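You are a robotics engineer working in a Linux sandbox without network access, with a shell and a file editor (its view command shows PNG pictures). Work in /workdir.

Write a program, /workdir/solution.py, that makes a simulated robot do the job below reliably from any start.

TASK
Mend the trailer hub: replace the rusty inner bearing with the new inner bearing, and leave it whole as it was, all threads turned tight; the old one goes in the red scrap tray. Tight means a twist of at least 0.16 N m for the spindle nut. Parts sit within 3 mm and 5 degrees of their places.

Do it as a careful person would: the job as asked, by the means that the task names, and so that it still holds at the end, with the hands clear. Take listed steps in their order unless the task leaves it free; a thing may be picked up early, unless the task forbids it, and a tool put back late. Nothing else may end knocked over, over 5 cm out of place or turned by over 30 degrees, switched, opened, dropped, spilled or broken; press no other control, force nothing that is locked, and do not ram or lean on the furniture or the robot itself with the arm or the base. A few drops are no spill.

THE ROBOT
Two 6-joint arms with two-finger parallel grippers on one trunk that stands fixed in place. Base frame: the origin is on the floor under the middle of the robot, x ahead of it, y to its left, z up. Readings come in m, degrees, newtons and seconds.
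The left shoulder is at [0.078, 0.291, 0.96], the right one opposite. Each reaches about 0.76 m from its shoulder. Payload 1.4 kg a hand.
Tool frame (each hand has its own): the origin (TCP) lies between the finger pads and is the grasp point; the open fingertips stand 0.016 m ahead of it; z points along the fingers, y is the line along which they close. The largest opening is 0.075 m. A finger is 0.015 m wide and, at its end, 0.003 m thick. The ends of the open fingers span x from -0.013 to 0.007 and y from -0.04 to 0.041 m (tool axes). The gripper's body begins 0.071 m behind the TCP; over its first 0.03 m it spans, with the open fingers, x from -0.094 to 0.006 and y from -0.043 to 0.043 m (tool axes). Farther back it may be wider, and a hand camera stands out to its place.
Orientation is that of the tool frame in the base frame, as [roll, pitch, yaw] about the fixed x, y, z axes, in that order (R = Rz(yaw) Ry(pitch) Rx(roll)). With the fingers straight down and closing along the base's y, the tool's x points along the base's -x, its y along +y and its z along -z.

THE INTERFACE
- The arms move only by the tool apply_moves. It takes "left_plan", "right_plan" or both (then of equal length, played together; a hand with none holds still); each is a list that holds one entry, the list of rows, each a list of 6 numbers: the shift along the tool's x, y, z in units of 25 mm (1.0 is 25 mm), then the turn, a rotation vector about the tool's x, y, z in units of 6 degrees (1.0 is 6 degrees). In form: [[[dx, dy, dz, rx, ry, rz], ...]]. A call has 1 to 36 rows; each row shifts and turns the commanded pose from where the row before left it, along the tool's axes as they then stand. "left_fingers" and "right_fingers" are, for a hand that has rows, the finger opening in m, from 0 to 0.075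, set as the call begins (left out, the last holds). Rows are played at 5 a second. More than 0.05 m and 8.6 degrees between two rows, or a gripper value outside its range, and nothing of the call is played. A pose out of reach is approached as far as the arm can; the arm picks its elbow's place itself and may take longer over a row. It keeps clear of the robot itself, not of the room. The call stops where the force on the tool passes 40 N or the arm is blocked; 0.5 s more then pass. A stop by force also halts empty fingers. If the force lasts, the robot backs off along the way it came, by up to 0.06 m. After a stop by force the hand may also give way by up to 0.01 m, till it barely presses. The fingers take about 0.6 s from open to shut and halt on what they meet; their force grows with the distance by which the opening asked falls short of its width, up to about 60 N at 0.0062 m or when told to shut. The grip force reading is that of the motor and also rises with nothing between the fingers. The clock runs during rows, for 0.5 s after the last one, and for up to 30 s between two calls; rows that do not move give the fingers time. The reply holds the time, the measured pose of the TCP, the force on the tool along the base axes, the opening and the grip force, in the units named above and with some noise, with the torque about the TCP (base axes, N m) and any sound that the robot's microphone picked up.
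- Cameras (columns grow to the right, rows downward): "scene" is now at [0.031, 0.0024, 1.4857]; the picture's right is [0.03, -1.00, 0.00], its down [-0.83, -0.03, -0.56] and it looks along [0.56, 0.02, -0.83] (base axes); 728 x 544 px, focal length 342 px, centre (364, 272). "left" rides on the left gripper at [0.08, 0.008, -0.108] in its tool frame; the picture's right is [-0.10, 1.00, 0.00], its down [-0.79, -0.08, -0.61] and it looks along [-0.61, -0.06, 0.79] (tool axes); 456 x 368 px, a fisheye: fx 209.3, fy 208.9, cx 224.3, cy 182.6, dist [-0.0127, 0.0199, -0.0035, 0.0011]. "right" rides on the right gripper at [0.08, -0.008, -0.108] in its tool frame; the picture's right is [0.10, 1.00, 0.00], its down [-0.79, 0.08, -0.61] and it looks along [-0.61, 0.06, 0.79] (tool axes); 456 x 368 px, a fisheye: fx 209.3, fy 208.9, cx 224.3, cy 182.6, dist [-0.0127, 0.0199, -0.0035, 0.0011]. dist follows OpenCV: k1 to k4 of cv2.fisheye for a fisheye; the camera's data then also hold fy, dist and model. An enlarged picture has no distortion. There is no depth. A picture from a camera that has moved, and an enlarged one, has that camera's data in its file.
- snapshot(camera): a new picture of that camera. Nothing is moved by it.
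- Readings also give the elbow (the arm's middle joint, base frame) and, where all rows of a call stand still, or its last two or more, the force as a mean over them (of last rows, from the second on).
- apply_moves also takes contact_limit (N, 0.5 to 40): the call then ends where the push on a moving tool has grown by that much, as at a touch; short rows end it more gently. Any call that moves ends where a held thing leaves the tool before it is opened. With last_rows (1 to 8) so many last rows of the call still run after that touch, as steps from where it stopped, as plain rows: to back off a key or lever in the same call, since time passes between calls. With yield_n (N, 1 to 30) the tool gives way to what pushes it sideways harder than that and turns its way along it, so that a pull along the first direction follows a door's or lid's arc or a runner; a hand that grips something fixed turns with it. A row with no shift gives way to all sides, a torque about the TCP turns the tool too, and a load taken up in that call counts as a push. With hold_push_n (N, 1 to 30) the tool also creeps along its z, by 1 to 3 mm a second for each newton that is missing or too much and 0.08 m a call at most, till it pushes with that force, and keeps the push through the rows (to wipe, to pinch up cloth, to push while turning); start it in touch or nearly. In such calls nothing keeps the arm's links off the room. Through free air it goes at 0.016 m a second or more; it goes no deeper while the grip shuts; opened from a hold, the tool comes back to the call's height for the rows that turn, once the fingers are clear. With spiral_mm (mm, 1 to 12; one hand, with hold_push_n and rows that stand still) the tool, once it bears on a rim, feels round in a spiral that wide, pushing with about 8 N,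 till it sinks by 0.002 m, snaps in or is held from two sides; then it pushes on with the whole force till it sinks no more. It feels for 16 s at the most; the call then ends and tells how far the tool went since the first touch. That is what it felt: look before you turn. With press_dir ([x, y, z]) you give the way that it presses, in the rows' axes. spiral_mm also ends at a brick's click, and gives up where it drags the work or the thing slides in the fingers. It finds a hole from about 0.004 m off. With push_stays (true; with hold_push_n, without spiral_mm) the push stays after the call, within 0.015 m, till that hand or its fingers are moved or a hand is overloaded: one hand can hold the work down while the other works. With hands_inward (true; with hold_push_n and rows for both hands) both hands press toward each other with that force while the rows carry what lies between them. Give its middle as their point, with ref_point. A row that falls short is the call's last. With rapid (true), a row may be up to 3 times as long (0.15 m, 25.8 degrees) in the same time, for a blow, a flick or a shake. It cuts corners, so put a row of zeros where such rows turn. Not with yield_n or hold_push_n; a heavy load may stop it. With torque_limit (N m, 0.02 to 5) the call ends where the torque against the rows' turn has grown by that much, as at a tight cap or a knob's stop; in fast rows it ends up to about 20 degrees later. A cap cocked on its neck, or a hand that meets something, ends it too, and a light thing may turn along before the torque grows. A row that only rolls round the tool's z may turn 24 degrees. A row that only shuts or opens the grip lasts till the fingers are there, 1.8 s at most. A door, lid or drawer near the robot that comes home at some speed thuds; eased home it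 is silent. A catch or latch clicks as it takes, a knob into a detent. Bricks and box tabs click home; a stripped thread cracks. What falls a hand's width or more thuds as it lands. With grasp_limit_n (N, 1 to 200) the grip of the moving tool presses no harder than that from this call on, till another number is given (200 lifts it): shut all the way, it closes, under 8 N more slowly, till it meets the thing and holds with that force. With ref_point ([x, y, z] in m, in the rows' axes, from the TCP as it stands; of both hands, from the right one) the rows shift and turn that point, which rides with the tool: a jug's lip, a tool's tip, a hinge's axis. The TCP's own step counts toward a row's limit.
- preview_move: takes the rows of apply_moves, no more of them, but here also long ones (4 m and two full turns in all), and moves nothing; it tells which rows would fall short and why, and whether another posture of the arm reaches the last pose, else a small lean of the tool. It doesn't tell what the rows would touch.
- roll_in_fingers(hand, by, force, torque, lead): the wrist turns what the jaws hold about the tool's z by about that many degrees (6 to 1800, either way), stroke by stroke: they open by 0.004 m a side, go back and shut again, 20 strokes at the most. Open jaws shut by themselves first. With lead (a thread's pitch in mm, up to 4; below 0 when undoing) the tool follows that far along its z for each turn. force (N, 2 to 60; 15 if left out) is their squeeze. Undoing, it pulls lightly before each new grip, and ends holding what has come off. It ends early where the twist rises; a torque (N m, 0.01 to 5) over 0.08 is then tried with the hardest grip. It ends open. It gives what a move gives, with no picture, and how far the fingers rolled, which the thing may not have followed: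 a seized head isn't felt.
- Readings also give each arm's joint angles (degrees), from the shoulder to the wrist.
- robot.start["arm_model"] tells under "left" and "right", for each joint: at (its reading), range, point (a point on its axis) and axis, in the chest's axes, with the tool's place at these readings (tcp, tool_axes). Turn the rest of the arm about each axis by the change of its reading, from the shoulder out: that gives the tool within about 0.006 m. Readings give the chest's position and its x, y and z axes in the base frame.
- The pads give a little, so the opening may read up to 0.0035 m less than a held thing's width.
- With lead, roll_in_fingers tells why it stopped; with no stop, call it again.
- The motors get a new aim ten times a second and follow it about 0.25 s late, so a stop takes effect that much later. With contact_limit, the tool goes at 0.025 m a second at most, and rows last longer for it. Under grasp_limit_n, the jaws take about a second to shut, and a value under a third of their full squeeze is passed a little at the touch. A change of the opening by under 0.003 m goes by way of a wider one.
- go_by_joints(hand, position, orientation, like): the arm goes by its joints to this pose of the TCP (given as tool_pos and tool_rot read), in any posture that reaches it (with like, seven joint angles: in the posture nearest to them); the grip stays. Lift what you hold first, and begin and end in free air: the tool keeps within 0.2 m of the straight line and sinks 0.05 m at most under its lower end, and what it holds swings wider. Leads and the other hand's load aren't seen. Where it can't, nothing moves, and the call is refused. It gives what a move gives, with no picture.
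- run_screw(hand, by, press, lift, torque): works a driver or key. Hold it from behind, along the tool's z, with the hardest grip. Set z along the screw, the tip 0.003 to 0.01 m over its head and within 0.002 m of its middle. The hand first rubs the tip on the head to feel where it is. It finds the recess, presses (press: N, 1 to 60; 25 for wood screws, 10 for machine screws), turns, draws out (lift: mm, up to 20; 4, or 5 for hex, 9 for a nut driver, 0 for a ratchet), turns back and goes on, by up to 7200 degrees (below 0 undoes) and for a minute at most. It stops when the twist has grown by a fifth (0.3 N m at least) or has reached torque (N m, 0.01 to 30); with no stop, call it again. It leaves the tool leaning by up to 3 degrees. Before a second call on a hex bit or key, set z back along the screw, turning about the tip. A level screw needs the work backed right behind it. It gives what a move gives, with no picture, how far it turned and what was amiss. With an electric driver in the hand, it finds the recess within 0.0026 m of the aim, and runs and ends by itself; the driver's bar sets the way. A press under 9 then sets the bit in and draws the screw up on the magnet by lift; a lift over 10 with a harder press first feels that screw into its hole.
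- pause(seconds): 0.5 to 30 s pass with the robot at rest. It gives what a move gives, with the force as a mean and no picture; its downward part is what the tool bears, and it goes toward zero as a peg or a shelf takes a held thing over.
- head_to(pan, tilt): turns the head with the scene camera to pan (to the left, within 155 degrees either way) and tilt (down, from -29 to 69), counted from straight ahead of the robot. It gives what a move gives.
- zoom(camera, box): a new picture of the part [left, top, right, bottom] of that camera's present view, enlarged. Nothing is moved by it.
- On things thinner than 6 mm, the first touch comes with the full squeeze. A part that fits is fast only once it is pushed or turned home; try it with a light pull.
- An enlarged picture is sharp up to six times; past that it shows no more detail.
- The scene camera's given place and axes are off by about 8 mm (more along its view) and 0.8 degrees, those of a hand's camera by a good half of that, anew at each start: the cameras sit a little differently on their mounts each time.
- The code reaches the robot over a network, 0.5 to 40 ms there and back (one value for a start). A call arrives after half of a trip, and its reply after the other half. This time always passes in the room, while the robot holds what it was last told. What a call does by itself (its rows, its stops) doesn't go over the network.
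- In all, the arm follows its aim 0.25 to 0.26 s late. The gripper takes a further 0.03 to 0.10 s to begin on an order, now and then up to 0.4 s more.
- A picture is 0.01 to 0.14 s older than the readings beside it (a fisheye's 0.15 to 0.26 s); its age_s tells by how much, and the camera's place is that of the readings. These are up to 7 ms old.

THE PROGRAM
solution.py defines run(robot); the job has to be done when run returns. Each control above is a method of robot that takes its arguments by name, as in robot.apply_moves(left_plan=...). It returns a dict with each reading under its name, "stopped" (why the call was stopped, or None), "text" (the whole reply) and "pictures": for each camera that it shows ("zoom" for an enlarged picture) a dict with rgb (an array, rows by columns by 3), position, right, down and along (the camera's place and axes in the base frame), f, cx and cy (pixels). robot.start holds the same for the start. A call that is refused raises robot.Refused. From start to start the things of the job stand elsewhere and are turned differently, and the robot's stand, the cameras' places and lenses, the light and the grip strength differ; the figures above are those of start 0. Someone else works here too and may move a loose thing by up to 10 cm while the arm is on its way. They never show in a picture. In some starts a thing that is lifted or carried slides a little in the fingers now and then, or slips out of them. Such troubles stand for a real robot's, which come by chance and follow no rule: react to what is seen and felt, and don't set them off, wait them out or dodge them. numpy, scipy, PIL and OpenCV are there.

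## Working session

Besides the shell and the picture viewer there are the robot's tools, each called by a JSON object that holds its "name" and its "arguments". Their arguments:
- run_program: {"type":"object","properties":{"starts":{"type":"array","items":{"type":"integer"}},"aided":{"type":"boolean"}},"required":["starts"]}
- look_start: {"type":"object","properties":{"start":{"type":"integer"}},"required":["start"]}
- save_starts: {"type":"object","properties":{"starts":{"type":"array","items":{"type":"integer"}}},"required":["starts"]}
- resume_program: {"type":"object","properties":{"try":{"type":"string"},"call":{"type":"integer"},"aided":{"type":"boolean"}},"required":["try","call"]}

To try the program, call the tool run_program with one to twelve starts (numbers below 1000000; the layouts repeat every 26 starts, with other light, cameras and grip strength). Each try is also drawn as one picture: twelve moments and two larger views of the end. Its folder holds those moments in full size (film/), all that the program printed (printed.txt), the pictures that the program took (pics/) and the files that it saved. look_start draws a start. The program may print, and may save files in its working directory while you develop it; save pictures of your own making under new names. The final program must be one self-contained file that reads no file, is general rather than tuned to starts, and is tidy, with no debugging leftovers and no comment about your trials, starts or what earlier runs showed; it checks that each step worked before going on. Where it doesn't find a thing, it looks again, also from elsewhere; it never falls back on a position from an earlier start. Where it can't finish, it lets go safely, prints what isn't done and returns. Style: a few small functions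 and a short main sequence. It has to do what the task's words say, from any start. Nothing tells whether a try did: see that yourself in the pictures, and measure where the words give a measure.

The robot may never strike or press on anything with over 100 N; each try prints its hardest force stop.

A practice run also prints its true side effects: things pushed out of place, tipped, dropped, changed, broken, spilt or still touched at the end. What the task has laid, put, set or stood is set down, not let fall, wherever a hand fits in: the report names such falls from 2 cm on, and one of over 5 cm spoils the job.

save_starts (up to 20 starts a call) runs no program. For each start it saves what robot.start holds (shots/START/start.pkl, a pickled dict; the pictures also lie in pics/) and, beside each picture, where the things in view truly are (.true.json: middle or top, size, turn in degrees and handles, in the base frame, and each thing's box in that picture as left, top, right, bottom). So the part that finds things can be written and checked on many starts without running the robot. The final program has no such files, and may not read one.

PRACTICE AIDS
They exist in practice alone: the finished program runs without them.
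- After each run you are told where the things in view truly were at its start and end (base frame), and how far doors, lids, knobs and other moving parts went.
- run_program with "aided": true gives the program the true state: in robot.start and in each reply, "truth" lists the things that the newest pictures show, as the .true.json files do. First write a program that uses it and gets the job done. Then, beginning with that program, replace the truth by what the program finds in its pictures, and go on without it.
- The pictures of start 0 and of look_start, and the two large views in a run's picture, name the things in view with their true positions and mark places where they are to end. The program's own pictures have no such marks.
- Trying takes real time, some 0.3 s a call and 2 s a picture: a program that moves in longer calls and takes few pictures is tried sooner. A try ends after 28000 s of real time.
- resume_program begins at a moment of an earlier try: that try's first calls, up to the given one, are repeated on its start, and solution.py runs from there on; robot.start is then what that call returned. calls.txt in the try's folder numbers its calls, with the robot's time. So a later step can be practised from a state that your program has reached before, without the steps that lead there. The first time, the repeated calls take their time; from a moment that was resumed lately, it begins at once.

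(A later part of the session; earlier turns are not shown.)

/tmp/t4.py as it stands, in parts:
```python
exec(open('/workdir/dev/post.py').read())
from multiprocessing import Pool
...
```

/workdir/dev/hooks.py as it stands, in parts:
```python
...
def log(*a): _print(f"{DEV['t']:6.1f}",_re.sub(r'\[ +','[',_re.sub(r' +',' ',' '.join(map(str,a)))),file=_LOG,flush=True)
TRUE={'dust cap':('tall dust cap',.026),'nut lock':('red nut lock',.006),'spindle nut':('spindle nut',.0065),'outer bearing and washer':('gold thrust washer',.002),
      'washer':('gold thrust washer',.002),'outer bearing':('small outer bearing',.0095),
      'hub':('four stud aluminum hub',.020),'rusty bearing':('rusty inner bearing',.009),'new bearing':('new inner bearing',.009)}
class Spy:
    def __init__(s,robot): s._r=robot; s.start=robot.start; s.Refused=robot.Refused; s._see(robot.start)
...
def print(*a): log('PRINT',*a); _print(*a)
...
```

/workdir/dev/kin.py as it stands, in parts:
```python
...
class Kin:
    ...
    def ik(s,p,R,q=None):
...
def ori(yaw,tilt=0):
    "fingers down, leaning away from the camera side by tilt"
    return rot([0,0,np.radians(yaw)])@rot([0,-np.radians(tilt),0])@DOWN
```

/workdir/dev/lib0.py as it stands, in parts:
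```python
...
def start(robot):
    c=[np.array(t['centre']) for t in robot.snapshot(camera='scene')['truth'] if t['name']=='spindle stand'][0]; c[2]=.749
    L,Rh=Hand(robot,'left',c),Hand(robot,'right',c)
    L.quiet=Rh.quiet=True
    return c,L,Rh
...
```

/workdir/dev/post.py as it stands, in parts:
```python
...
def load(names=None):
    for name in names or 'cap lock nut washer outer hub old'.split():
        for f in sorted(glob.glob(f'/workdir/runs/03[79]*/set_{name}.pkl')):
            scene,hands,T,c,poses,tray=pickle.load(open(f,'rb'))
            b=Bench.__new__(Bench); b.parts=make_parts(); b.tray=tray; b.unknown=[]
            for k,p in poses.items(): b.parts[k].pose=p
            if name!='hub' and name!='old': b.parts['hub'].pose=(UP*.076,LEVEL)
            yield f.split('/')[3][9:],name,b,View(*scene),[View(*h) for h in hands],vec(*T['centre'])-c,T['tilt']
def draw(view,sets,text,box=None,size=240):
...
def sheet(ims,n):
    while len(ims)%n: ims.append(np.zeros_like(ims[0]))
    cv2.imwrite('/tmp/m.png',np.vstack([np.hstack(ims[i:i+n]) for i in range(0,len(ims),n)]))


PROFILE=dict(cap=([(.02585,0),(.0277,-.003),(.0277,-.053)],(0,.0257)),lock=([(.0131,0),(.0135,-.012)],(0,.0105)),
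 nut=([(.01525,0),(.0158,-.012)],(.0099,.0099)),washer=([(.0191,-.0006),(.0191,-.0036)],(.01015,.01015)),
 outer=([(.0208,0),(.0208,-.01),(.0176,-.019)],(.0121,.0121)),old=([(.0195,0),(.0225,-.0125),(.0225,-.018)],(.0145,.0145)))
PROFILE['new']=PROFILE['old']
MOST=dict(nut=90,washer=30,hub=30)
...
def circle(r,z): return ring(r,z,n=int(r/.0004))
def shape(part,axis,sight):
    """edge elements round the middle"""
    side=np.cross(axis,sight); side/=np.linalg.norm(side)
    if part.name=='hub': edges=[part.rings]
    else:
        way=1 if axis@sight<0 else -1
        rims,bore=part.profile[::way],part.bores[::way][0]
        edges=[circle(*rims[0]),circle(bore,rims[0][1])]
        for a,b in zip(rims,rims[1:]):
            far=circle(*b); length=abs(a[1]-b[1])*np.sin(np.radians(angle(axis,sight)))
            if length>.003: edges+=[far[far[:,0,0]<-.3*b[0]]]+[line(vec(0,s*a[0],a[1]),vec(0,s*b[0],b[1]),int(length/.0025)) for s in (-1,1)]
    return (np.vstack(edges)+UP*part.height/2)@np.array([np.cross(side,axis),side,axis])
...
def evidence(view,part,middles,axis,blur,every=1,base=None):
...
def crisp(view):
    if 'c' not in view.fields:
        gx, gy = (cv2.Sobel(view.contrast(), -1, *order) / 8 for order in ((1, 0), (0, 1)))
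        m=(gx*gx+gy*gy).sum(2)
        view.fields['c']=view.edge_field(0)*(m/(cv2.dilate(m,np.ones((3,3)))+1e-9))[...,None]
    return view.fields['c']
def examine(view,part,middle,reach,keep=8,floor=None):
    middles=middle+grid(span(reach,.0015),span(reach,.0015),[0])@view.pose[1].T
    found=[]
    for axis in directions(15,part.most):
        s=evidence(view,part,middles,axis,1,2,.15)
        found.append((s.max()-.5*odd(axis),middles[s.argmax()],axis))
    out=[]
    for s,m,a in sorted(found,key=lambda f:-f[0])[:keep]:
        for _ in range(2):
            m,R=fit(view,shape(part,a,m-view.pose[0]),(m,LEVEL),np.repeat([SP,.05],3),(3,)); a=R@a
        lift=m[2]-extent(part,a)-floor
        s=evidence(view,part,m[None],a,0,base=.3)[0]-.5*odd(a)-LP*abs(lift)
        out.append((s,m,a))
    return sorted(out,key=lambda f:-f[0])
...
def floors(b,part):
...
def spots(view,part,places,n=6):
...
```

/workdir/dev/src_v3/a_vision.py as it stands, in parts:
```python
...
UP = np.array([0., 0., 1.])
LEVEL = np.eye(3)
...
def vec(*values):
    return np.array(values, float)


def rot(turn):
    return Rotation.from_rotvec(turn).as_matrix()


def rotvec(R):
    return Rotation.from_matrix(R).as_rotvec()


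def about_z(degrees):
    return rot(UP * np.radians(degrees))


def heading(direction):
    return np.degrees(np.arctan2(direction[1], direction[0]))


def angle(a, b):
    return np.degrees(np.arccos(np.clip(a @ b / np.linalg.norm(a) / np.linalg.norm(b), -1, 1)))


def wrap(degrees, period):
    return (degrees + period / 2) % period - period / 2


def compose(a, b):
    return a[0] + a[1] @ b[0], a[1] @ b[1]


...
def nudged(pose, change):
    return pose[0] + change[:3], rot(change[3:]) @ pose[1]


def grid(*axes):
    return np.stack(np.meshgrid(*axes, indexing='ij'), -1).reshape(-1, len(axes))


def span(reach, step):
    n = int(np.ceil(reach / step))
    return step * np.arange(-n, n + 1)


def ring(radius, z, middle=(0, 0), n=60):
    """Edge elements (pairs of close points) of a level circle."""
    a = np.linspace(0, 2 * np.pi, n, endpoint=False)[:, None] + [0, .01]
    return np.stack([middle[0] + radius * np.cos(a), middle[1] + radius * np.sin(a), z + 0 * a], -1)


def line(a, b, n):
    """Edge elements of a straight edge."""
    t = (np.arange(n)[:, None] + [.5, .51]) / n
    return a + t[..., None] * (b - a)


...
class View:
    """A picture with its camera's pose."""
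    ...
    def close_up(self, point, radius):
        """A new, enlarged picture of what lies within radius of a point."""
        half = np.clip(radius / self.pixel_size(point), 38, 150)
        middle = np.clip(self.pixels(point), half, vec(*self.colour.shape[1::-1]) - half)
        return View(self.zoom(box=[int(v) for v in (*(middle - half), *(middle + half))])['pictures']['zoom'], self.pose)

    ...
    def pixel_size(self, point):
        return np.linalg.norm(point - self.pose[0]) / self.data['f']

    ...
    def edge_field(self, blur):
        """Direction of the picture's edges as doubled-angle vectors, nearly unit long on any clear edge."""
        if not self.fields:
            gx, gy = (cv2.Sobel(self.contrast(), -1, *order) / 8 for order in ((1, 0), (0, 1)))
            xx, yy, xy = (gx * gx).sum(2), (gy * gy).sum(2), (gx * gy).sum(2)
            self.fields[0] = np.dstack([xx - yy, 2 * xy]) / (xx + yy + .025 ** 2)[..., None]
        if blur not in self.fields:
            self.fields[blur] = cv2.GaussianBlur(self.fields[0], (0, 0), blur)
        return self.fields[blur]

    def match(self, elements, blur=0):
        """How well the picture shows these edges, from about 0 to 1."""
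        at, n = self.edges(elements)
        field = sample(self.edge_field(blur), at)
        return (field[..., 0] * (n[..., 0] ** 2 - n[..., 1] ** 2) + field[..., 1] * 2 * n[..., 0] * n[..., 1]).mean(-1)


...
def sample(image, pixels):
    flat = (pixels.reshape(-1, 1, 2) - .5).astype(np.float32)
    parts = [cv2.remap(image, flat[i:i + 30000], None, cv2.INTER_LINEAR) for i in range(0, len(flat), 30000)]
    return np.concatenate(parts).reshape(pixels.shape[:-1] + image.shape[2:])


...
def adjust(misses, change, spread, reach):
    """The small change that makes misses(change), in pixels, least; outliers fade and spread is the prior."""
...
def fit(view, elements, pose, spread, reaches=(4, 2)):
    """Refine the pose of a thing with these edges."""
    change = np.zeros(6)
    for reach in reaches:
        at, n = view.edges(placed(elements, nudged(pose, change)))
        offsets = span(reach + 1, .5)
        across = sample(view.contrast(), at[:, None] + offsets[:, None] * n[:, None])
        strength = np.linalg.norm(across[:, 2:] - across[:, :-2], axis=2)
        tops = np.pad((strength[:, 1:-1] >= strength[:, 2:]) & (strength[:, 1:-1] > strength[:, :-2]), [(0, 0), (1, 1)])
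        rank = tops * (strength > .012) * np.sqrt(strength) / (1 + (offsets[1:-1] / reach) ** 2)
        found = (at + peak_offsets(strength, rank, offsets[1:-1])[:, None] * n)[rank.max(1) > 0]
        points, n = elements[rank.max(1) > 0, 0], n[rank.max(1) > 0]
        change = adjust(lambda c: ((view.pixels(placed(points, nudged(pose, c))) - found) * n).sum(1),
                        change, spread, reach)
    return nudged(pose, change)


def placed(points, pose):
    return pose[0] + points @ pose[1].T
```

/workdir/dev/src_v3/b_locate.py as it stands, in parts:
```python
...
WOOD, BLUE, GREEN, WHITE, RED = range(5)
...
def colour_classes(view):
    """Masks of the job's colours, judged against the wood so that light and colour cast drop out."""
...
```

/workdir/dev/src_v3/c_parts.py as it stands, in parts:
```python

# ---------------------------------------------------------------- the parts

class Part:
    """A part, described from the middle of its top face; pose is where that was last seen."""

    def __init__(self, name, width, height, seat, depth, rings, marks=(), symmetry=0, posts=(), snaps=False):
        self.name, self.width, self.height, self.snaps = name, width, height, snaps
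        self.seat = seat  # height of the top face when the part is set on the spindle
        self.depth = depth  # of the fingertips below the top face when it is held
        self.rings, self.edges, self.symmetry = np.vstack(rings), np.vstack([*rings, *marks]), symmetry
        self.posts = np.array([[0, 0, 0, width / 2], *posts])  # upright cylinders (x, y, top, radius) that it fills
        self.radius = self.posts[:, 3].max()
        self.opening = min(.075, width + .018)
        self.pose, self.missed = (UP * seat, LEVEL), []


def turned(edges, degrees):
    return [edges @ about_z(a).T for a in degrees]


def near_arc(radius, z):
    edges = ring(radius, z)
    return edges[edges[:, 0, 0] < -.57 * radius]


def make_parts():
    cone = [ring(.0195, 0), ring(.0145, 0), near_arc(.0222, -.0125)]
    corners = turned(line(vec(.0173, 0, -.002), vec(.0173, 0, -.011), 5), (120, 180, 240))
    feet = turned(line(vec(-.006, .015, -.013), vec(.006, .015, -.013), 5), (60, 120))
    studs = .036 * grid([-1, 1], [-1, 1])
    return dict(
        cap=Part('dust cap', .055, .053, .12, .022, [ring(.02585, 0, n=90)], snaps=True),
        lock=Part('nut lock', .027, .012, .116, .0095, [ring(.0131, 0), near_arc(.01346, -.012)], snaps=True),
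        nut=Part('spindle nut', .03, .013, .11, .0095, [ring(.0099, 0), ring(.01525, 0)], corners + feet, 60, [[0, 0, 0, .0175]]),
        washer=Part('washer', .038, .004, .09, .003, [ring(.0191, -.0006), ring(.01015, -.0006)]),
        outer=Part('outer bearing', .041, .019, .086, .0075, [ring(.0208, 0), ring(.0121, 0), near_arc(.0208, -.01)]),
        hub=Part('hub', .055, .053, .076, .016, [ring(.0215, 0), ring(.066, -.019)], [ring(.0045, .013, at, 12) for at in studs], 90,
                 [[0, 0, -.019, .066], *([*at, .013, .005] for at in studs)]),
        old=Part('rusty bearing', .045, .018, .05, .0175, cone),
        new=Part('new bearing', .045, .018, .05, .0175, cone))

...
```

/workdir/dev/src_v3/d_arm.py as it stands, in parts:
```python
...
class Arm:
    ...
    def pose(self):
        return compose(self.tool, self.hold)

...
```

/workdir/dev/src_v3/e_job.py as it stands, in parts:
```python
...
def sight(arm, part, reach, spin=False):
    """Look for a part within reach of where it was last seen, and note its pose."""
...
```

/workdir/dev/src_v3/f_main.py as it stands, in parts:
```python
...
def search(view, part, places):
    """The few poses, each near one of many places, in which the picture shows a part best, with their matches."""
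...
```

```bash
cd /workdir && python3 - <<'E'
s=open('dev/post.py').read()
a=s.index('PROFILE=dict'); b=s.index("PROFILE['new']")
s=s[:a]+'''PROFILE=dict(cap=([(.02585,0),(.0277,-.003),(.0277,-.053)],(.0257,-.002)),lock=([(.0131,0),(.0135,-.012)],(.0105,-.003)),
 nut=([(.01525,0),(.0158,-.012)],(.0099,0)),washer=([(.0191,-.0006),(.0191,-.0036)],(.01015,0)),
 outer=([(.0208,0),(.0208,-.01),(.0176,-.019)],(.0121,0)),old=([(.0195,0),(.0225,-.0125),(.0225,-.018)],(.0145,0)))
'''+s[b:]
s=s.replace('''rims,bore=part.profile[::way],part.bores[::way][0]
        edges=[circle(*rims[0]),circle(bore,rims[0][1])]
''','''rims=part.profile[::way]; bore,lid=part.bores
        edges=[circle(*rims[0])]
        if way<0 or not lid:
            z=lid or rims[-1][1]; far=circle(bore,z); shift=abs((z-rims[0][1])*np.tan(np.radians(angle(axis,sight))))
            edges+=[circle(bore,rims[0][1]),far[far[:,0,0]>shift/2+.002]]
''')
s=s.replace("span(reach,.0015),span(reach,.0015)","*[span(.2*part.width,.04*part.width)]*2")
s=s.replace("s=evidence(view,part,middles,axis,1,2,.15)","s=evidence(view,part,middles,axis,round(.025*part.width/view.pixel_size(middle)+.3),2,.15)")
open('dev/post.py','w').write(s)
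E
OMP_NUM_THREADS=1 python3 /tmp/t4.py | sed 's/np.float64//g;s/array//g' | sort -k2,2 -k1,1 | cut -c1-75
```

```text
19 cap 180 ->0 [ 1.9  0.6 -1.3] rank 5 ev 3.8 wrong -0.0 7108 5.2s
20 cap 52 ->91 [ -0.7  -8.7 -12.9] rank 0 ev -0.9 wrong -1.1 2122 3.4s
21 cap 90 ->88 [ 0.1  2.6 -5.9] rank 2 ev 1.8 wrong -1.3 3277 4.0s
22 cap 180 ->179 [-0.1  2.1 -2.2] rank 0 ev 5.0 wrong 1.4 7225 6.0s
23 cap 180 ->179 [ 1.3  2.6 -3.9] rank 0 ev 5.1 wrong 1.2 2808 4.3s
24 cap 180 ->179 [-0.3  2.  -2.5] rank 0 ev 5.5 wrong 1.4 2458 3.5s
25 cap 90 ->91 [235.5 -15.   57.8] rank 2 ev -0.0 wrong -0.0 6716 5.4s
28 cap 180 ->179 [-1.2  1.3 -0.5] rank 3 ev 5.5 wrong 0.8 2163 3.7s
29 cap 90 ->90 [ 1.8  4.3 -5.2] rank 5 ev 3.5 wrong -0.1 3074 3.7s
z cap start13 1 [-0.3  1.2 90.4] ev 3.0 2nd [((0.9), 178)] wrong 0.7 4.8s
z cap start17 1 [ 0.1  0.9 90.1] ev 3.2 2nd [((1.3), 178)] wrong 0.5 5.8s
z cap start19 1 [-0.5  0.9 90.7] ev 3.4 2nd [((1.7), 179)] wrong 1.3 5.0s
z cap start20 2 [-1.4  1.1 91.6] ev 3.3 2nd [((1.7), 179)] wrong -0.3 4.5s
z cap start23 1 [-0.5  0.8 90.8] ev 3.6 2nd [((1.7), 178)] wrong 1.4 4.5s
z cap start28 1 [-0.8  0.7 91. ] ev 3.0 2nd [((0.8), 179)] wrong 0.1 4.4s
19 hub 39 ->27 [  -8.1 -220.4  -70.8] rank 3 ev -0.4 wrong -0.4 6822 1.3s
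22 hub 20 ->15 [  7.2   6.2 -14.4] rank 2 ev 0.2 wrong -0.3 7621 1.3s
19 lock 0 ->1 [-0.6  1.3 -2.8] rank 1 ev 3.2 wrong 2.4 5122 3.0s
20 lock 0 ->1 [-1.1  1.6 -1.9] rank 0 ev 3.5 wrong 2.6 4528 2.5s
21 lock 90 ->90 [-2.6  2.1 -2.6] rank 0 ev 2.6 wrong 0.3 2353 2.1s
22 lock 180 ->178 [-3.6  0.7  1.2] rank 0 ev 3.7 wrong -0.4 5365 2.6s
23 lock 180 ->180 [-1.   0.5 -2.2] rank 0 ev 4.3 wrong 0.3 5012 2.8s
24 lock 0 ->1 [-1.   1.3 -0.9] rank 0 ev 1.9 wrong 0.0 1838 2.1s
25 lock 180 ->179 [-0.1  1.2 -3.1] rank 0 ev 2.3 wrong 1.0 4810 2.4s
28 lock 0 ->2 [-0.6  0.8 -1.6] rank 0 ev 3.3 wrong 0.4 1683 2.0s
29 lock 90 ->90 [ 29.2  12.8 -42.2] rank 3 ev 2.3 wrong 2.3 5094 2.5s
z new start13 0 [  88.8 -119.9   10.3] ev 3.6 2nd [((0.4), 166)] wrong -0.2
z new start17 0 [  26.3 -198.2    9.8] ev 3.5 2nd [((0.6), 168)] wrong -0.5
z new start19 0 [  11.3 -215.1    9.5] ev 3.3 2nd [((0.6), 168)] wrong -0.4
z new start20 0 [  35.5 -164.9   10.7] ev 3.5 2nd [((0.9), 127)] wrong -0.1
z new start23 0 [  65.3 -149.1   10.4] ev 3.6 2nd [((0.3), 167)] wrong -0.8
z new start28 1 [  70.1 -157.2   11.1] ev 3.4 2nd [((0.5), 167)] wrong -0.5
19 nut 0 ->1 [-2.3  0.4  1.6] rank 1 ev 3.1 wrong 0.7 5462 2.5s
21 nut 0 ->1 [-3.5 -0.5  0.2] rank 0 ev 3.2 wrong 0.2 5658 2.5s
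22 nut 180 ->84 [  65.4 -171.4   22.2] rank 2 ev 0.1 wrong 0.1 5428 2.4s
23 nut 90 ->14 [-164.9  -35.5   -1.8] rank 5 ev 1.0 wrong 1.0 5226 2.5s
24 nut 0 ->1 [-3.  -0.3  1.3] rank 0 ev 2.9 wrong 0.6 5742 2.9s
25 nut 90 ->91 [-2.8  0.2  0.6] rank 3 ev 1.9 wrong 0.7 2071 2.2s
28 nut 0 ->1 [-2.4 -0.4  2.4] rank 0 ev 3.1 wrong 0.3 4358 2.4s
29 nut 90 ->4 [ 89.4  45.3 -66.8] rank 0 ev 0.7 wrong 0.7 5318 2.5s
22 old 180 ->179 [-1.9  0.2 -0.7] rank 3 ev 4.6 wrong -0.0 6592 4.5s
19 outer 98 ->1 [102.3 -26.2  56.8] rank 2 ev 0.9 wrong 0.9 6090 3.8s
21 outer 7 ->7 [-1.1  1.1 -2.2] rank 3 ev 1.9 wrong 0.9 6028 3.8s
22 outer 0 ->0 [-0.9  2.  -4.2] rank 0 ev 3.9 wrong 1.2 6187 3.9s
23 outer 180 ->179 [-0.4  0.6 -1.8] rank 4 ev 1.0 wrong 0.7 5691 3.8s
24 outer 0 ->1 [-1.6  1.  -0.9] rank 3 ev 1.7 wrong 0.8 6130 3.9s
25 outer 24 ->160 [-36.  -14.6 -17.3] rank 0 ev 0.6 wrong 0.6 5317 3.8s
28 outer 23 ->13 [-28.2 -12.8 -17.5] rank 1 ev 1.2 wrong 1.2 4736 3.5s
29 outer 112 ->111 [ 0.2  1.  -4.2] rank 3 ev 2.0 wrong 1.0 5630 3.7s
19 washer 180 ->4 [-2.7 -0.7 -0.5] rank 0 ev 4.1 wrong 0.5 5924 1.1s
21 washer 15 ->16 [-3.5  0.1 -0.2] rank 0 ev 4.3 wrong -0.9 5878 1.1s
22 washer 15 ->18 [-2.7  0.  -0.5] rank 0 ev 4.1 wrong -0.9 5819 1.1s
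23 washer 0 ->5 [-2.7 -0.6  0.1] rank 0 ev 3.9 wrong -0.5 5708 1.1s
24 washer 14 ->16 [-3.7  0.1  0.3] rank 0 ev 4.4 wrong -1.0 5996 1.1s
25 washer 0 ->4 [-1.9  0.5 -2.7] rank 0 ev 4.5 wrong -0.0 5304 1.1s
28 washer 14 ->15 [-3.6 -0.7  1.7] rank 1 ev 4.6 wrong -0.4 4613 1.1s
29 washer 0 ->5 [-2.1  0.4 -2.5] rank 0 ev 4.2 wrong 0.5 5633 1.1s
```

```bash
cd /workdir && cat > /tmp/t6.py <<'E'
exec(open('/workdir/dev/post.py').read())
ims=[]
for s,name,b,scene,hands,c,tilt in load(['cap']):
    if s in('19','25','21'):
        part=b.parts[name]
        out=examine(scene,part,c,0,floor=c[2]-.027)
        print(s,[(round(q[0],1),round(angle(q[2],UP)),round(heading(q[2]))) for q in out])
        ms,n=spots(scene,part,floors(b,part)); print([(m-c)*1000 for m,f in ms])
        for sc,m,a in out[:1]: ims.append(draw(scene,[(m+shape(part,a,m-scene.pose[0]),(0,255,0))],f'{s} {sc:.1f}',(c,.055),400))
        f=crisp(scene); v=View(dict(scene.data,rgb=np.dstack([np.linalg.norm(f,axis=2)*255]*3).astype(np.uint8)),scene.pose)
        ims.append(draw(v,[],'',(c,.055),400))
sheet(ims[::2]+ims[1::2],3)
E
python3 /tmp/t6.py | sed 's/np.float64//g;s/array//g'
```

```text
19 [((3.8), 0, 58), ((2.9), 180, -19), ((0.6), 91, 15), ((-0.1), 166, -170), ((-0.3), 167, 60), ((-0.3), 167, -117), ((-0.4), 166, 114), ((-0.8), 166, 5)]
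[([ 2. ,  1. , -0.5]), ([-178. , -245. ,    8.5]), ([-178. ,  -50. ,   84.5]), ([-151. ,  -32. ,   76.5]), ([-169. ,  -44. ,   75.5]), ([  5. , -11. ,   0.5])]
21 [((1.7), 125, -144), ((1.7), 88, -56), ((-0.4), 27, 34), ((-0.4), 90, 44), ((-0.8), 90, 31), ((-1.1), 105, 32), ((-1.2), 179, 139), ((-1.8), 104, 48)]
[([-5. ,  2. , -0.5]), ([-14. ,  -7. ,  -1.5]), ([ 7. ,  5. , -0.5]), ([25. , 26. , -0.5]), ([-32. , -22. ,  -1.5]), ([  49., -124.,   14.])]
25 [((2.1), 91, 138), ((-0.1), 74, -50), ((-0.5), 89, 45), ((-0.7), 1, 155), ((-1.3), 180, -68), ((-1.8), 105, 47), ((-1.9), 133, 113), ((-2.0), 151, -130)]
[([12. , 13. ,  0.5]), ([165. , -41. ,  75.5]), ([237. , -17. ,  57.5]), ([222. , -20. ,  76.5]), ([285. ,  -2. ,   0.5]), ([  66. , -278. ,    4.5])]
```

View /tmp/m.png

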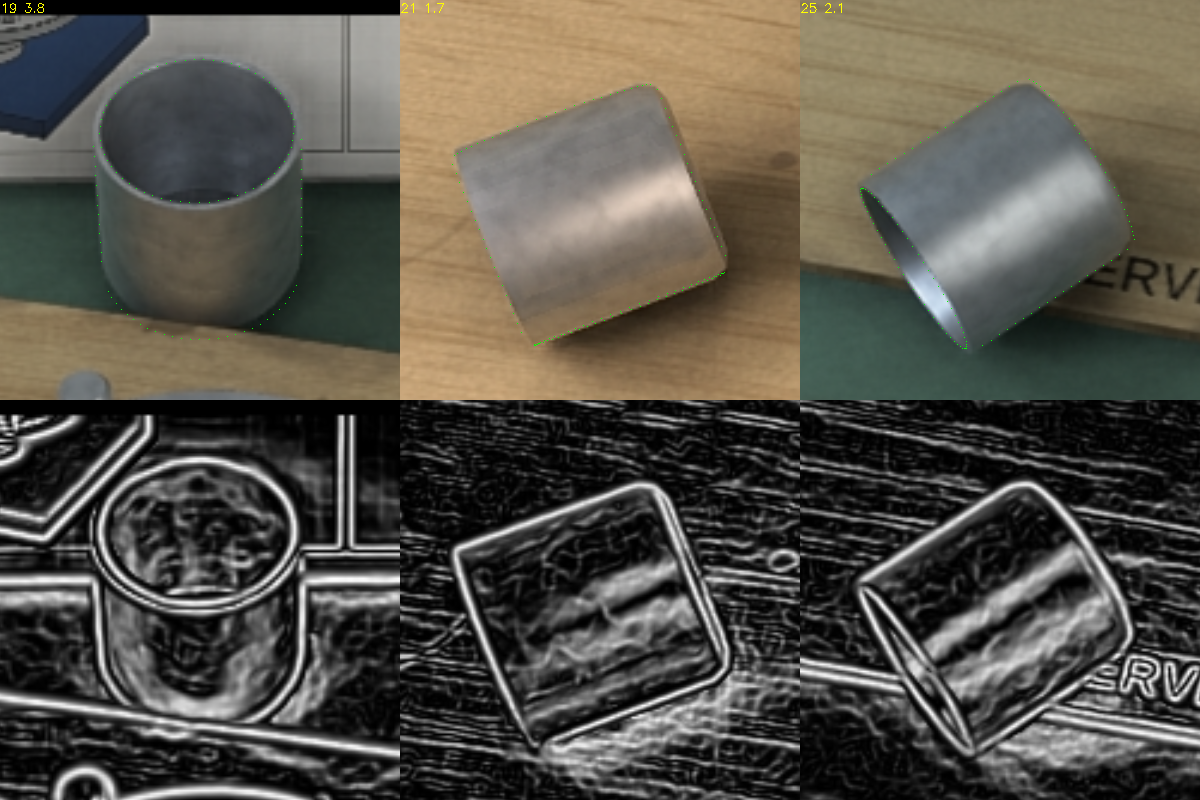

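```bash
cd /workdir
cat dev/kin.py | head -70
```

```text
import numpy as np
from scipy.spatial.transform import Rotation as Rot
def rot(v): return Rot.from_rotvec(v).as_matrix()
def rotvec(R): return Rot.from_matrix(R).as_rotvec()
J=[0,1,3,4,5,6]
class Kin:
    def __init__(s, start, hand):
        m=start['arm_model'][hand]
        s.at=np.radians(np.array(m['at'])[J]); s.range=np.radians(np.array(m['range'])[J])
        C=np.array(start['chest axes']).T; c=np.array(start['chest position'])
        s.pt=np.array(m['point'])[J]@C.T+c; s.ax=np.array(m['axis'])[J]@C.T
        s.ax/=np.linalg.norm(s.ax,axis=1)[:,None]
        s.tcp=C@np.array(m['tcp'])+c; s.R=Rot.from_matrix(C@np.array(m['tool_axes']).T).as_matrix()
    def fk(s,q):
        R=np.eye(3); t=np.zeros(3); P=[];A=[]
        for p,a,d in zip(s.pt,s.ax,q-s.at):
            P.append(R@p+t); A.append(R@a)
            r=rot(a*d); t=t+R@(p-r@p); R=R@r
        p=R@s.tcp+t; P=np.array(P);A=np.array(A)
        return p,R@s.R,np.vstack([np.cross(A,p-P).T,A.T])
    def ik(s,p,R,q=None):
        q=(s.at if q is None else q).copy()
        for i in range(100):
            pp,RR,Jm=s.fk(q); e=np.r_[p-pp,rotvec(R@RR.T)]
            if np.abs(e).max()<1e-5: break
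            W=np.diag([1,1,1,.3,.3,.3]); A=W@Jm
            dq=np.linalg.solve(A.T@A+1e-5*np.eye(6),A.T@W@e)
            q=np.clip(q+dq*min(1,.3/np.abs(dq).max()),s.range[:,0],s.range[:,1])
        return q,np.linalg.norm(e[:3])+.3*np.linalg.norm(e[3:])
DOWN=np.diag([-1.,1,-1])
def ori(yaw,tilt=0):
    "fingers down, leaning away from the camera side by tilt"
    return rot([0,0,np.radians(yaw)])@rot([0,-np.radians(tilt),0])@DOWN
```

```bash
cd /workdir && cat > /tmp/t7.py <<'E'
exec(open('/workdir/dev/kin.py').read())
import pickle,glob
st=pickle.load(open(sorted(glob.glob('/workdir/shots/*/start.pkl'))[0],'rb'))
k=Kin(st,'left'); print(np.degrees(k.range).round().tolist())
k.range[2,0]=np.radians(33); k.range[4]=np.clip(k.range[4],-np.radians(84),np.radians(84))
for d in (.2,.25,.3,.35,.4,.45,.5):
    row=[]
    for yaw in (0,30,60,90,120,150,180,-60,-90,-120):
        ok=[]
        for lean in range(-40,46,4):
            p=np.array([.078+d,.291,.76]); q=None
            for s in (.3,.6,1): q,e=k.ik(p,ori(yaw*s,lean*s),q)
            if e<.002: ok.append(lean)
        row.append(f'{yaw}:{ok[0]}..{ok[-1]}' if ok else f'{yaw}:-')
    print(d,' '.join(row))
E
python3 /tmp/t7.py
```

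```text
[[-148.0, 173.0], [-88.0, 118.0], [2.0, 175.0], [-88.0, 88.0], [2.0, 178.0], [-118.0, 118.0]]
0.2 0:- 30:-40..-16 60:-40..-8 90:-40..-8 120:-40..-8 150:- 180:- -60:8..44 -90:8..44 -120:8..12
0.25 0:- 30:-40..-16 60:-40..-8 90:-40..-8 120:-40..-8 150:- 180:- -60:8..44 -90:8..44 -120:8..12
0.3 0:- 30:-40..-16 60:-40..-8 90:-40..-8 120:-40..-8 150:- 180:- -60:8..44 -90:8..44 -120:8..12
0.35 0:- 30:-32..-16 60:-40..-8 90:-40..-8 120:-40..-8 150:- 180:- -60:8..44 -90:8..44 -120:8..12
0.4 0:- 30:-20..-16 60:-32..-8 90:-40..-8 120:-40..-8 150:- 180:- -60:8..44 -90:8..44 -120:8..12
0.45 0:- 30:- 60:-12..-8 90:-40..-8 120:-40..-8 150:- 180:- -60:8..44 -90:8..44 -120:8..8
0.5 0:- 30:- 60:- 90:-16..-8 120:-40..-8 150:- 180:- -60:8..44 -90:8..36 -120:8..8
```

```bash
cd /workdir && sed -i 's/k.range\[4\]=np.clip(k.range\[4\]/k.range[3]=np.clip(k.range[3]/' /tmp/t7.py && python3 /tmp/t7.py
```

```text
[[-148.0, 173.0], [-88.0, 118.0], [2.0, 175.0], [-88.0, 88.0], [2.0, 178.0], [-118.0, 118.0]]
0.2 0:-40..36 30:-40..44 60:-40..44 90:-40..40 120:-40..8 150:- 180:- -60:-40..44 -90:-40..44 -120:-40..12
0.25 0:-40..44 30:-40..44 60:-40..44 90:-40..44 120:-40..8 150:- 180:- -60:-40..44 -90:-40..44 -120:-40..12
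0.3 0:-32..44 30:-36..44 60:-40..44 90:-40..44 120:-40..4 150:- 180:- -60:-40..44 -90:-40..44 -120:-40..12
0.35 0:-24..44 30:-28..44 60:-40..44 90:-40..44 120:-40..4 150:- 180:- -60:-40..44 -90:-40..44 -120:-40..12
0.4 0:-16..44 30:-16..44 60:-32..44 90:-40..44 120:-40..4 150:- 180:- -60:-28..44 -90:-40..44 -120:-40..12
0.45 0:0..44 30:-4..44 60:-12..44 90:-40..44 120:-40..4 150:- 180:- -60:-12..44 -90:-40..44 -120:-40..8
0.5 0:12..44 30:8..44 60:8..44 90:-16..32 120:-40..4 150:- 180:- -60:8..44 -90:-12..36 -120:-40..8
```

```bash
cd /workdir && python3 - <<'E'
import glob,re,collections,numpy as np
R=collections.defaultdict(list)
g=lambda k,l:[float(v) for v in re.search(k+r' \[([^]]*)\]',l).group(1).split()]
for f in sorted(glob.glob('runs/03[1256]*/log.txt')):
    car=None; L=[l for l in open(f) if '#' in l or 'CARRY' in l]; held=False
    for i,l in enumerate(L):
        m=re.search(r'CARRY (.*?) \[.*-> \[([^]]*)\]',l)
        if m: p=[float(v) for v in m.group(2).split()]; car=m.group(1)+(' sp' if np.hypot(*p[:2])<12 else ' bd'); held=False; continue
        if 'CARRY' in l: continue
        gf=float(re.search(r' w [\d.]+ ([-\d.]+)',l).group(1))
        if gf>30: held=True
        elif held and car:
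            held=False
            if np.hypot(*(np.array(g('r',L[i-1]))[:2]-p[:2]))<10: R[car].append((g('r',L[i-1])[2]-p[2],g('F',L[i-2])[2],g('F',L[i-1])[2],g('r',L[i-2])[2]-p[2]))
for k,a in R.items(): a=np.array(a); print(k.ljust(17),len(a),'dz at release',np.percentile(a[:,0],[0,50,90,100]).round(1),'Fz bottom',np.percentile(a[:,1],[0,10,50,100]).round(1),'Fz rel',np.percentile(a[:,2],[0,50,100]).round(1),'dz bottom',np.percentile(a[:,3],[0,50,100]).round(1))
E
```

```text
dust cap bd       21 dz at release [-2.8 -0.3  1.6 23.8] Fz bottom [-1.1 -0.5  3.3 11. ] Fz rel [-0.9  3.   9.1] dz bottom [-3.1 -1.1  8.6]
nut lock bd       21 dz at release [-2.2 -1.   1.  69.8] Fz bottom [-1.3  0.5  2.9 12.6] Fz rel [-0.8  4.  11.2] dz bottom [ -2.8  -1.4 121.6]
spindle nut bd    22 dz at release [ 0.3  0.9  1.2 23. ] Fz bottom [-1.4  3.3  7.9 16.9] Fz rel [-1.3  3.6  9.4] dz bottom [ -1.3  -0.4 122.6]
washer bd         20 dz at release [-0.6  0.4  2.6 23. ] Fz bottom [-0.6  5.9 11.7 27.8] Fz rel [ 0.2  8.2 18.3] dz bottom [-1.5 -0.2 10.7]
outer bearing bd  20 dz at release [-1.5  0.   1.4 24.6] Fz bottom [-2.   2.4  5.  12.7] Fz rel [-1.9  3.3  9. ] dz bottom [ -2.1  -1.1 120.1]
hub bd            19 dz at release [1.5 2.1 2.6 2.9] Fz bottom [-3.9 -2.1  1.4  6.7] Fz rel [-6.4 -3.2  3.9] dz bottom [-0.1  0.4  1.6]
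rusty bearing bd  17 dz at release [0.  1.4 2.4 3. ] Fz bottom [-0.2  0.3  2.  10.1] Fz rel [-1.6  0.4  6.7] dz bottom [-1.6  0.1  1.8]
new bearing sp    17 dz at release [ 0.6  1.1  2.8 93.5] Fz bottom [-1.7 -0.6  3.5  9.4] Fz rel [-2.9  0.5  7.3] dz bottom [-0.7 -0.1 91.1]
hub sp            15 dz at release [1.1 1.7 2.1 2.8] Fz bottom [-6.4 -4.9 -1.9  2.4] Fz rel [-6.6 -4.7 -1.3] dz bottom [-0.7  0.2  1.3]
outer bearing sp  17 dz at release [-1.   0.9  2.1 57.3] Fz bottom [-1.8  2.1  5.5  8.5] Fz rel [-0.9  1.4  3.2] dz bottom [-0.7  0.3 58. ]
washer sp         17 dz at release [-1.4  0.5  0.9  0.9] Fz bottom [-0.3  0.8  5.3  7.5] Fz rel [-0.6  1.7  7.7] dz bottom [-0.5 -0.1  2. ]
spindle nut sp    17 dz at release [ 1.2  1.6  1.9 20.9] Fz bottom [-2.1  2.5  6.   9.3] Fz rel [-1.1  1.6  4.6] dz bottom [-86.4   0.2   0.8]
nut lock sp       18 dz at release [-0.2  0.4  5.7 19.7] Fz bottom [0.3 2.2 7.1 9.7] Fz rel [-3.1  1.1  4.9] dz bottom [-2.1 -1.4 20.4]
dust cap sp       17 dz at release [-2.4  1.   1.8  2.2] Fz bottom [-0.2  2.1 11.3 16.3] Fz rel [-2.6  0.8  8.1] dz bottom [-3.6 -1.7  1.2]
new bearing bd    1 dz at release [0.7 0.7 0.7 0.7] Fz bottom [-0.1 -0.1 -0.1 -0.1] Fz rel [-1.2 -1.2 -1.2] dz bottom [0.5 0.5 0.5]
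```

```bash
cd /workdir && python3 - <<'E'
def sub(f,pairs):
    s=open(f).read()
    for a,b in pairs:
        assert s.count(a)==1,(f,a,s.count(a))
        s=s.replace(a,b)
    open(f,'w').write(s)
sub('src/a_vision.py',[
('''def heading(direction):''','''def about_y(degrees):
    return rot(vec(0, np.radians(degrees), 0))


def heading(direction):'''),
('''def wrap(degrees''','''def tilt(pose):
    return angle(pose[1][:, 2], UP)


def wrap(degrees'''),
('''            self.fields[0] = np.dstack([xx - yy, 2 * xy]) / (xx + yy + .025 ** 2)[..., None]
''','''            self.fields[0] = np.dstack([xx - yy, 2 * xy]) / (cv2.dilate(xx + yy, np.ones((3, 3))) + .025 ** 2)[..., None]
'''),
('''    def match(self, elements, blur=0):
        """How well the picture shows these edges, from about 0 to 1."""''','''    def match(self, elements, blur=0, weights=None):
        """How well the picture shows these edges, from about 0 to 1."""'''),
('''        return (field[..., 0] * (n[..., 0] ** 2 - n[..., 1] ** 2) + field[..., 1] * 2 * n[..., 0] * n[..., 1]).mean(-1)
''','''        return np.average(field[..., 0] * (n[..., 0] ** 2 - n[..., 1] ** 2) + field[..., 1] * 2 * n[..., 0] * n[..., 1], -1, weights)
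'''),
('''    """Refine the pose of a thing with these edges."""
    change = np.zeros(6)
    for reach in reaches:
        at, n = view.edges(placed(elements, nudged(pose, change)))''','''    """Refine the pose of a thing with these edges; spread tells how far off it may be along and about its own axes."""
    def moved(by):
        return compose(pose, (by[:3], rot(by[3:])))

    change = np.zeros(6)
    for reach in reaches:
        at, n = view.edges(placed(elements, moved(change)))'''),
('''        change = adjust(lambda c: ((view.pixels(placed(points, nudged(pose, c))) - found) * n).sum(1),
                        change, spread, reach)
    return nudged(pose, change)''','''        change = adjust(lambda c: ((view.pixels(placed(points, moved(c))) - found) * n).sum(1), change, spread, reach)
    return moved(change)'''),
])
open('src/c_parts.py','w').write('''

# ---------------------------------------------------------------- the parts

FALLEN = 35  # tilt from which a part has to be turned up before it can be carried


class Part:
    """A round part, described from the middle of its top face; pose is where that was last seen."""

    def __init__(self, name, width, height, seat, depth, profile, marks=(), symmetry=0, posts=(), snaps=False, tips=180):
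        self.name, self.width, self.height, self.snaps = name, width, height, snaps
        self.seat = seat  # height of the top face when the part is set on the spindle
        self.depth = depth  # of the fingertips below the top face when it is held
        self.profile = profile  # (radius, z) of its rims, from the upper bore round the outside to the lower bore
        self.tips = tips  # the greatest tilt in which it can come to rest and look different
        self.rings = np.vstack([ring(*rim) for rim in profile[:2] if rim[0]])
        self.edges, self.symmetry = np.vstack([self.rings, *marks]), symmetry
        self.posts = np.array([[0, 0, 0, width / 2], *posts])  # upright cylinders (x, y, top, radius) that it fills
        self.radius = self.posts[:, 3].max()
        self.opening = min(.075, width + .018)
        self.pose, self.missed, self.balks = (UP * seat, LEVEL), [], 0

    def middle(self, pose):
        return pose[0] - pose[1][:, 2] * self.height / 2

    def around(self, middle, axes):
        return middle + axes[:, 2] * self.height / 2, axes

    def half_height(self, axes):
        return (self.height * abs(axes[2, 2]) + self.width * np.hypot(*axes[:2, 2])) / 2

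    def cylinders(self, pose):
        """Upright cylinders (x, y, top, radius) that hold the part in this pose."""
        posts = np.c_[placed(self.posts[:, :3], pose), self.posts[:, 3]]
        posts[0] = *self.middle(pose) + UP * self.half_height(pose[1]), (self.width + self.height * np.hypot(*pose[1][:2, 2])) / 2
        return posts

    def edges_along(self, sight):
        """The edge elements that show along a line of sight, which is given in the part's own axes."""
        bore, *rims, _ = self.profile[::1 if sight[2] < 0 else -1]
        edges = [ring(*rim, n=int(rim[0] / .0004)) for rim in (bore, rims[0])]
        for a, b in zip(rims, rims[1:]):
            n = int(abs(a[1] - b[1]) * np.sin(np.radians(angle(sight, UP))) / .0025)
            if n:
                edges += [near_arc(*b), *(line(vec(0, side * a[0], a[1]), vec(0, side * b[0], b[1]), n) for side in (-1, 1))]
        return np.vstack(edges) @ about_z(heading(sight)).T


def turned(edges, degrees):
    return [edges @ about_z(a).T for a in degrees]


def near_arc(radius, z):
    edges = ring(radius, z)
    return edges[edges[:, 0, 0] < -.57 * radius]


def make_parts():
    corners = turned(line(vec(.0173, 0, -.002), vec(.0173, 0, -.011), 5), (120, 180, 240))
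    feet = turned(line(vec(-.006, .015, -.013), vec(.006, .015, -.013), 5), (60, 120))
    studs = .036 * grid([-1, 1], [-1, 1])
    cone = dict(width=.045, height=.018, seat=.05, depth=.0175, marks=[near_arc(.0222, -.0125)],
                profile=[(.0145, 0), (.0195, 0), (.0225, -.0125), (.0225, -.018), (.0145, -.018)])
    return dict(
        cap=Part('dust cap', width=.055, height=.053, seat=.12, depth=.022, snaps=True,
                 profile=[(0, 0), (.02585, 0), (.0277, -.003), (.0277, -.053), (.0257, -.053)]),
        lock=Part('nut lock', width=.027, height=.012, seat=.116, depth=.0095, snaps=True, marks=[near_arc(.01346, -.012)],
                  profile=[(0, 0), (.0131, 0), (.0135, -.012), (.0105, -.012)]),
        nut=Part('spindle nut', width=.03, height=.013, seat=.11, depth=.0095, tips=90, marks=corners + feet, symmetry=60,
                 profile=[(.0099, 0), (.01525, 0), (.0158, -.012), (.0099, -.012)], posts=[[0, 0, 0, .0175]]),
        washer=Part('washer', width=.038, height=.004, seat=.09, depth=.003, tips=30,
                    profile=[(.01015, -.0006), (.0191, -.0006), (.0191, -.0036), (.01015, -.0036)]),
        outer=Part('outer bearing', width=.041, height=.019, seat=.086, depth=.0075, marks=[near_arc(.0208, -.01)],
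                   profile=[(.0121, 0), (.0208, 0), (.0208, -.01), (.0176, -.019), (.0121, -.019)]),
        hub=Part('hub', width=.055, height=.053, seat=.076, depth=.016, tips=30, symmetry=90,
                 profile=[(.0215, 0), (.066, -.019), (.03, -.026)], marks=[ring(.0045, .013, at, 12) for at in studs],
                 posts=[[0, 0, -.019, .066], *([*at, .013, .005] for at in studs)]),
        old=Part('rusty bearing', **cone),
        new=Part('new bearing', **cone))


# ---------------------------------------------------------------- seeing a part whose pose is roughly known

def best_change(view, edges, pose, changes, blur, doubt=0):
    """Of many changes of a pose, the one that the picture bears out best."""
    scores = []
    for some in np.array_split(changes, len(changes) // 2000 + 1):
        turns = rot(some[:, 3:]) @ pose[1]
        scores.append(view.match((pose[0] + some[:, :3])[:, None, None] + np.einsum('kij,nej->knei', turns, edges), blur))
    far = ((changes / (abs(changes).max(0) + 1e-9)) ** 2).sum(1)
    return nudged(pose, changes[(np.concatenate(scores) * (1 - doubt * far)).argmax()])


def seek(view, part, pose, reach, lean=0, spin=False):
    """Search round a pose for the part, by reach along each axis and lean degrees about its y; returns pose and match."""
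    pixel, edges = view.pixel_size(pose[0]), part.edges
    if tilt(pose) > FALLEN:
        edges, spin = part.edges_along((part.middle(pose) - view.pose[0]) @ pose[1]), False
    step = max(.001, 2 * pixel)
    for fineness in (1, 3):
        changes = grid(*(span(r, step / fineness) for r in reach), [0], span(np.radians(lean), np.radians(4 / fineness)), [0])
        changes = np.c_[changes[:, :3] @ pose[1].T, changes[:, 3:] @ pose[1].T]
        some = (part.rings if spin else edges)[::3 - fineness // 2]
        pose = best_change(view, some, pose, changes, max(1, round(.7 * step / fineness / pixel)), .15 * (lean > 4))
        reach, lean = vec(step, step, step), min(lean, 4)
    if spin and part.symmetry:
        turns = np.radians(span(part.symmetry / 2, 1.5))[:, None] * pose[1][:, 2]
        pose = best_change(view, edges, pose, np.c_[0 * turns, turns], 2)
    pose = fit(view, edges, pose, vec(.005, .005, .003, .03, .03, .05 if part.symmetry and edges is part.edges else 1e-4))
    return pose, view.match(placed(edges, pose))


def portrait(view, part, pose, reach):
    """A close-up of all that shows of a part within reach of a pose."""
    if tilt(pose) > FALLEN:
        return view.close_up(part.middle(pose), np.hypot(part.radius, part.height / 2) + reach)
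    return view.close_up(pose[0], 1.15 * part.radius + reach)


# ---------------------------------------------------------------- seeing a part that may lie anyhow

def postures(tilts):
    """Rotations that tilt a part by these angles, to all sides."""
    return [about_z(yaw) @ about_y(by) for by in tilts
            for yaw in np.linspace(0, 360, max(1, int(24 * np.sin(np.radians(by)))), endpoint=False)]


def oddness(axes):
    """0 if a part so turned stands or lies flat, 1 if it has to lean on something."""
    return min(1, abs(wrap(angle(axes[:, 2], UP), 90)) / 10)


def evidence(view, part, middles, axes, blur):
    """How surely the picture shows the part at each of some places; all sides of its outline weigh alike."""
    every, chance = (3, .1) if blur else (1, .3)
    edges = placed(part.edges_along((middles.mean(0) - view.pose[0]) @ axes)[::every], part.around(0, axes))
    at, n = view.edges(middles.mean(0) + edges)
    n *= np.sign(((at - at.mean(0)) * n).sum(1))[:, None]
    weights = 1 / (np.maximum(0, n @ n.T) ** 16).sum(1)
    match = view.match(middles[:, None, None] + edges, blur and round(blur / view.pixel_size(middles.mean(0)) + .5), weights)
    return (match - chance) * np.sqrt(every) * weights.sum() / np.linalg.norm(weights) - .4 * oddness(axes)


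def likely_places(view, part, floor):
    """The few points of a floor on which the picture seems to show the part, with the middle that it would have there."""
    pixels = view.pixels(floor + UP * part.height / 2)
    bare = cv2.blur(colour_classes(view)[..., [WOOD, BLUE]].max(2), (int(part.width / view.pixel_size(floor.mean(0))),) * 2)
    floor = floor[((pixels > 0) & (pixels < view.colour.shape[1::-1])).all(1) & (sample(bare, pixels) < .8)]
    options = postures([by for by in (0, 20, 90, 180) if by <= part.tips])
    if len(floor):
        scores = np.array([evidence(view, part, floor + UP * part.half_height(axes), axes, .04 * part.width) for axes in options])
        for _ in range(5):
            i, j = np.unravel_index(scores.argmax(), scores.shape)
            yield floor[j], floor[j] + UP * part.half_height(options[i])
            scores[:, np.linalg.norm(floor - floor[j], axis=1) < .012] = -np.inf


def likely_poses(view, part, ground, middle):
    """The few poses near a place that the picture bears out best, each with its evidence."""
    middles = middle + grid(*[span(.2 * part.width, .04 * part.width)] * 2, [0]) @ view.pose[1].T
    options = postures(range(0, part.tips + 1, 15))
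    scores = np.array([evidence(view, part, middles, axes, .02 * part.width) for axes in options])
    for i in np.argsort(-scores.max(1))[:8]:
        pose = part.around(middles[scores[i].argmax()], options[i])
        for _ in range(2):
            edges = part.edges_along((part.middle(pose) - view.pose[0]) @ pose[1])
            pose = fit(view, edges, pose, vec(.004, .004, .004, .05, .05, 1e-4), (4,))
        gap = part.middle(pose)[2] - part.half_height(pose[1]) - ground[2]
        yield pose, evidence(view, part, part.middle(pose)[None], pose[1], 0)[0] - 30 * abs(gap)
''')
E
cat > /tmp/t8.py <<'E'
# regression of seek() on recorded calls
import sys,pickle,glob,collections
exec(''.join(open(f).read() for f in sorted(glob.glob('/workdir/src/[abc]*.py'))))
from multiprocessing import Pool
cv2.setNumThreads(1); np.set_printoptions(precision=2,suppress=True,linewidth=200)
P={p.name:p for p in make_parts().values()}
def one(f):
    out=[]
    for r in pickle.load(open(f,'rb'))[::2]:
        if np.linalg.norm(r['cam'][0]-r['guess'][0])>.4: continue
        pose,s=seek(View(r['data'],r['cam']),P[r['part']],r['guess'],*r['args'],**r['kw'])
        out.append((r['part'],r['out'][1],s,np.linalg.norm(pose[0]-r['out'][0][0])*1000,np.degrees(np.linalg.norm(rotvec(pose[1]@r['out'][0][1].T))),f[14:25],r['n']))
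    return out
with Pool(2) as p: R=sum(p.map(one,sorted(glob.glob('/workdir/runs/03[26]*/rec.pkl'))),[])
for k in P:
    a=np.array([r[1:5] for r in R if r[0]==k and r[1]>.4])
    print(k.ljust(14),len(a),'old',np.percentile(a[:,0],[0,5,50]),'new',np.percentile(a[:,1],[0,5,50]),'dpos',np.percentile(a[:,2],[50,95,100]),'drot',np.percentile(a[:,3],[50,95,100]))
print([(r[0][:5],round(r[1],2),round(float(r[2]),2),r[5],r[6]) for r in R if r[1]<=.4 or r[3]>2])
E
OMP_NUM_THREADS=1 python3 /tmp/t8.py | sed 's/np.float64//g'
```

```text
dust cap       148 old [0.58 0.62 0.78] new [0.5  0.54 0.71] dpos [0.03 0.12 0.16] drot [0.03 0.08 0.11]
nut lock       129 old [0.7  0.74 0.81] new [0.61 0.63 0.69] dpos [0.01 0.18 0.67] drot [0.02 0.64 1.28]
spindle nut    153 old [0.48 0.55 0.72] new [0.38 0.42 0.58] dpos [0.   0.2  1.52] drot [0.   0.15 0.73]
washer         149 old [0.41 0.56 0.85] new [0.29 0.36 0.7 ] dpos [0.01 0.23 3.39] drot [0.01 0.2  6.63]
outer bearing  125 old [0.43 0.46 0.78] new [0.29 0.35 0.66] dpos [0.   0.18 1.04] drot [0.   0.29 0.74]
hub            120 old [0.46 0.48 0.55] new [0.31 0.33 0.4 ] dpos [0.   0.78 2.2 ] drot [0.01 0.63 1.16]
rusty bearing  63 old [0.4  0.43 0.62] new [0.24 0.33 0.52] dpos [0.01 0.37 3.84] drot [0.01 0.33 1.43]
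new bearing    69 old [0.51 0.6  0.84] new [0.4  0.5  0.73] dpos [0.   0.03 0.1 ] drot [0.   0.05 0.28]
[('hub', (0.59), 0.46, '032_start63', 306), ('washe', (0.84), 0.55, '032_start78', 250), ('rusty', (0.45), 0.29, '032_start78', 352), ('outer', (0.39), 0.29, '032_start80', 527), ('washe', (0.6), 0.45, '032_start80', 568), ('hub', (0.52), 0.43, '032_start84', 436), ('nut l', (0.11), 0.06, '032_start86', 675), ('dust ', (0.23), 0.17, '036_start13', 43), ('washe', (0.65), 0.57, '036_start14', 287), ('washe', (0.39), 0.29, '036_start14', 307), ('washe', (0.22), 0.14, '036_start14', 368), ('washe', (0.21), 0.15, '036_start14', 385), ('washe', (0.38), 0.26, '036_start14', 447), ('washe', (0.38), 0.24, '036_start14', 453), ('washe', (0.44), 0.29, '036_start14', 463), ('rusty', (0.71), 0.44, '036_start79', 395), ('spind', (0.29), 0.19, '036_start79', 677), ('spind', (0.38), 0.34, '036_start79', 700), ('spind', (0.38), 0.32, '036_start79', 706), ('hub', (0.15), 0.11, '036_start83', 464)]
```

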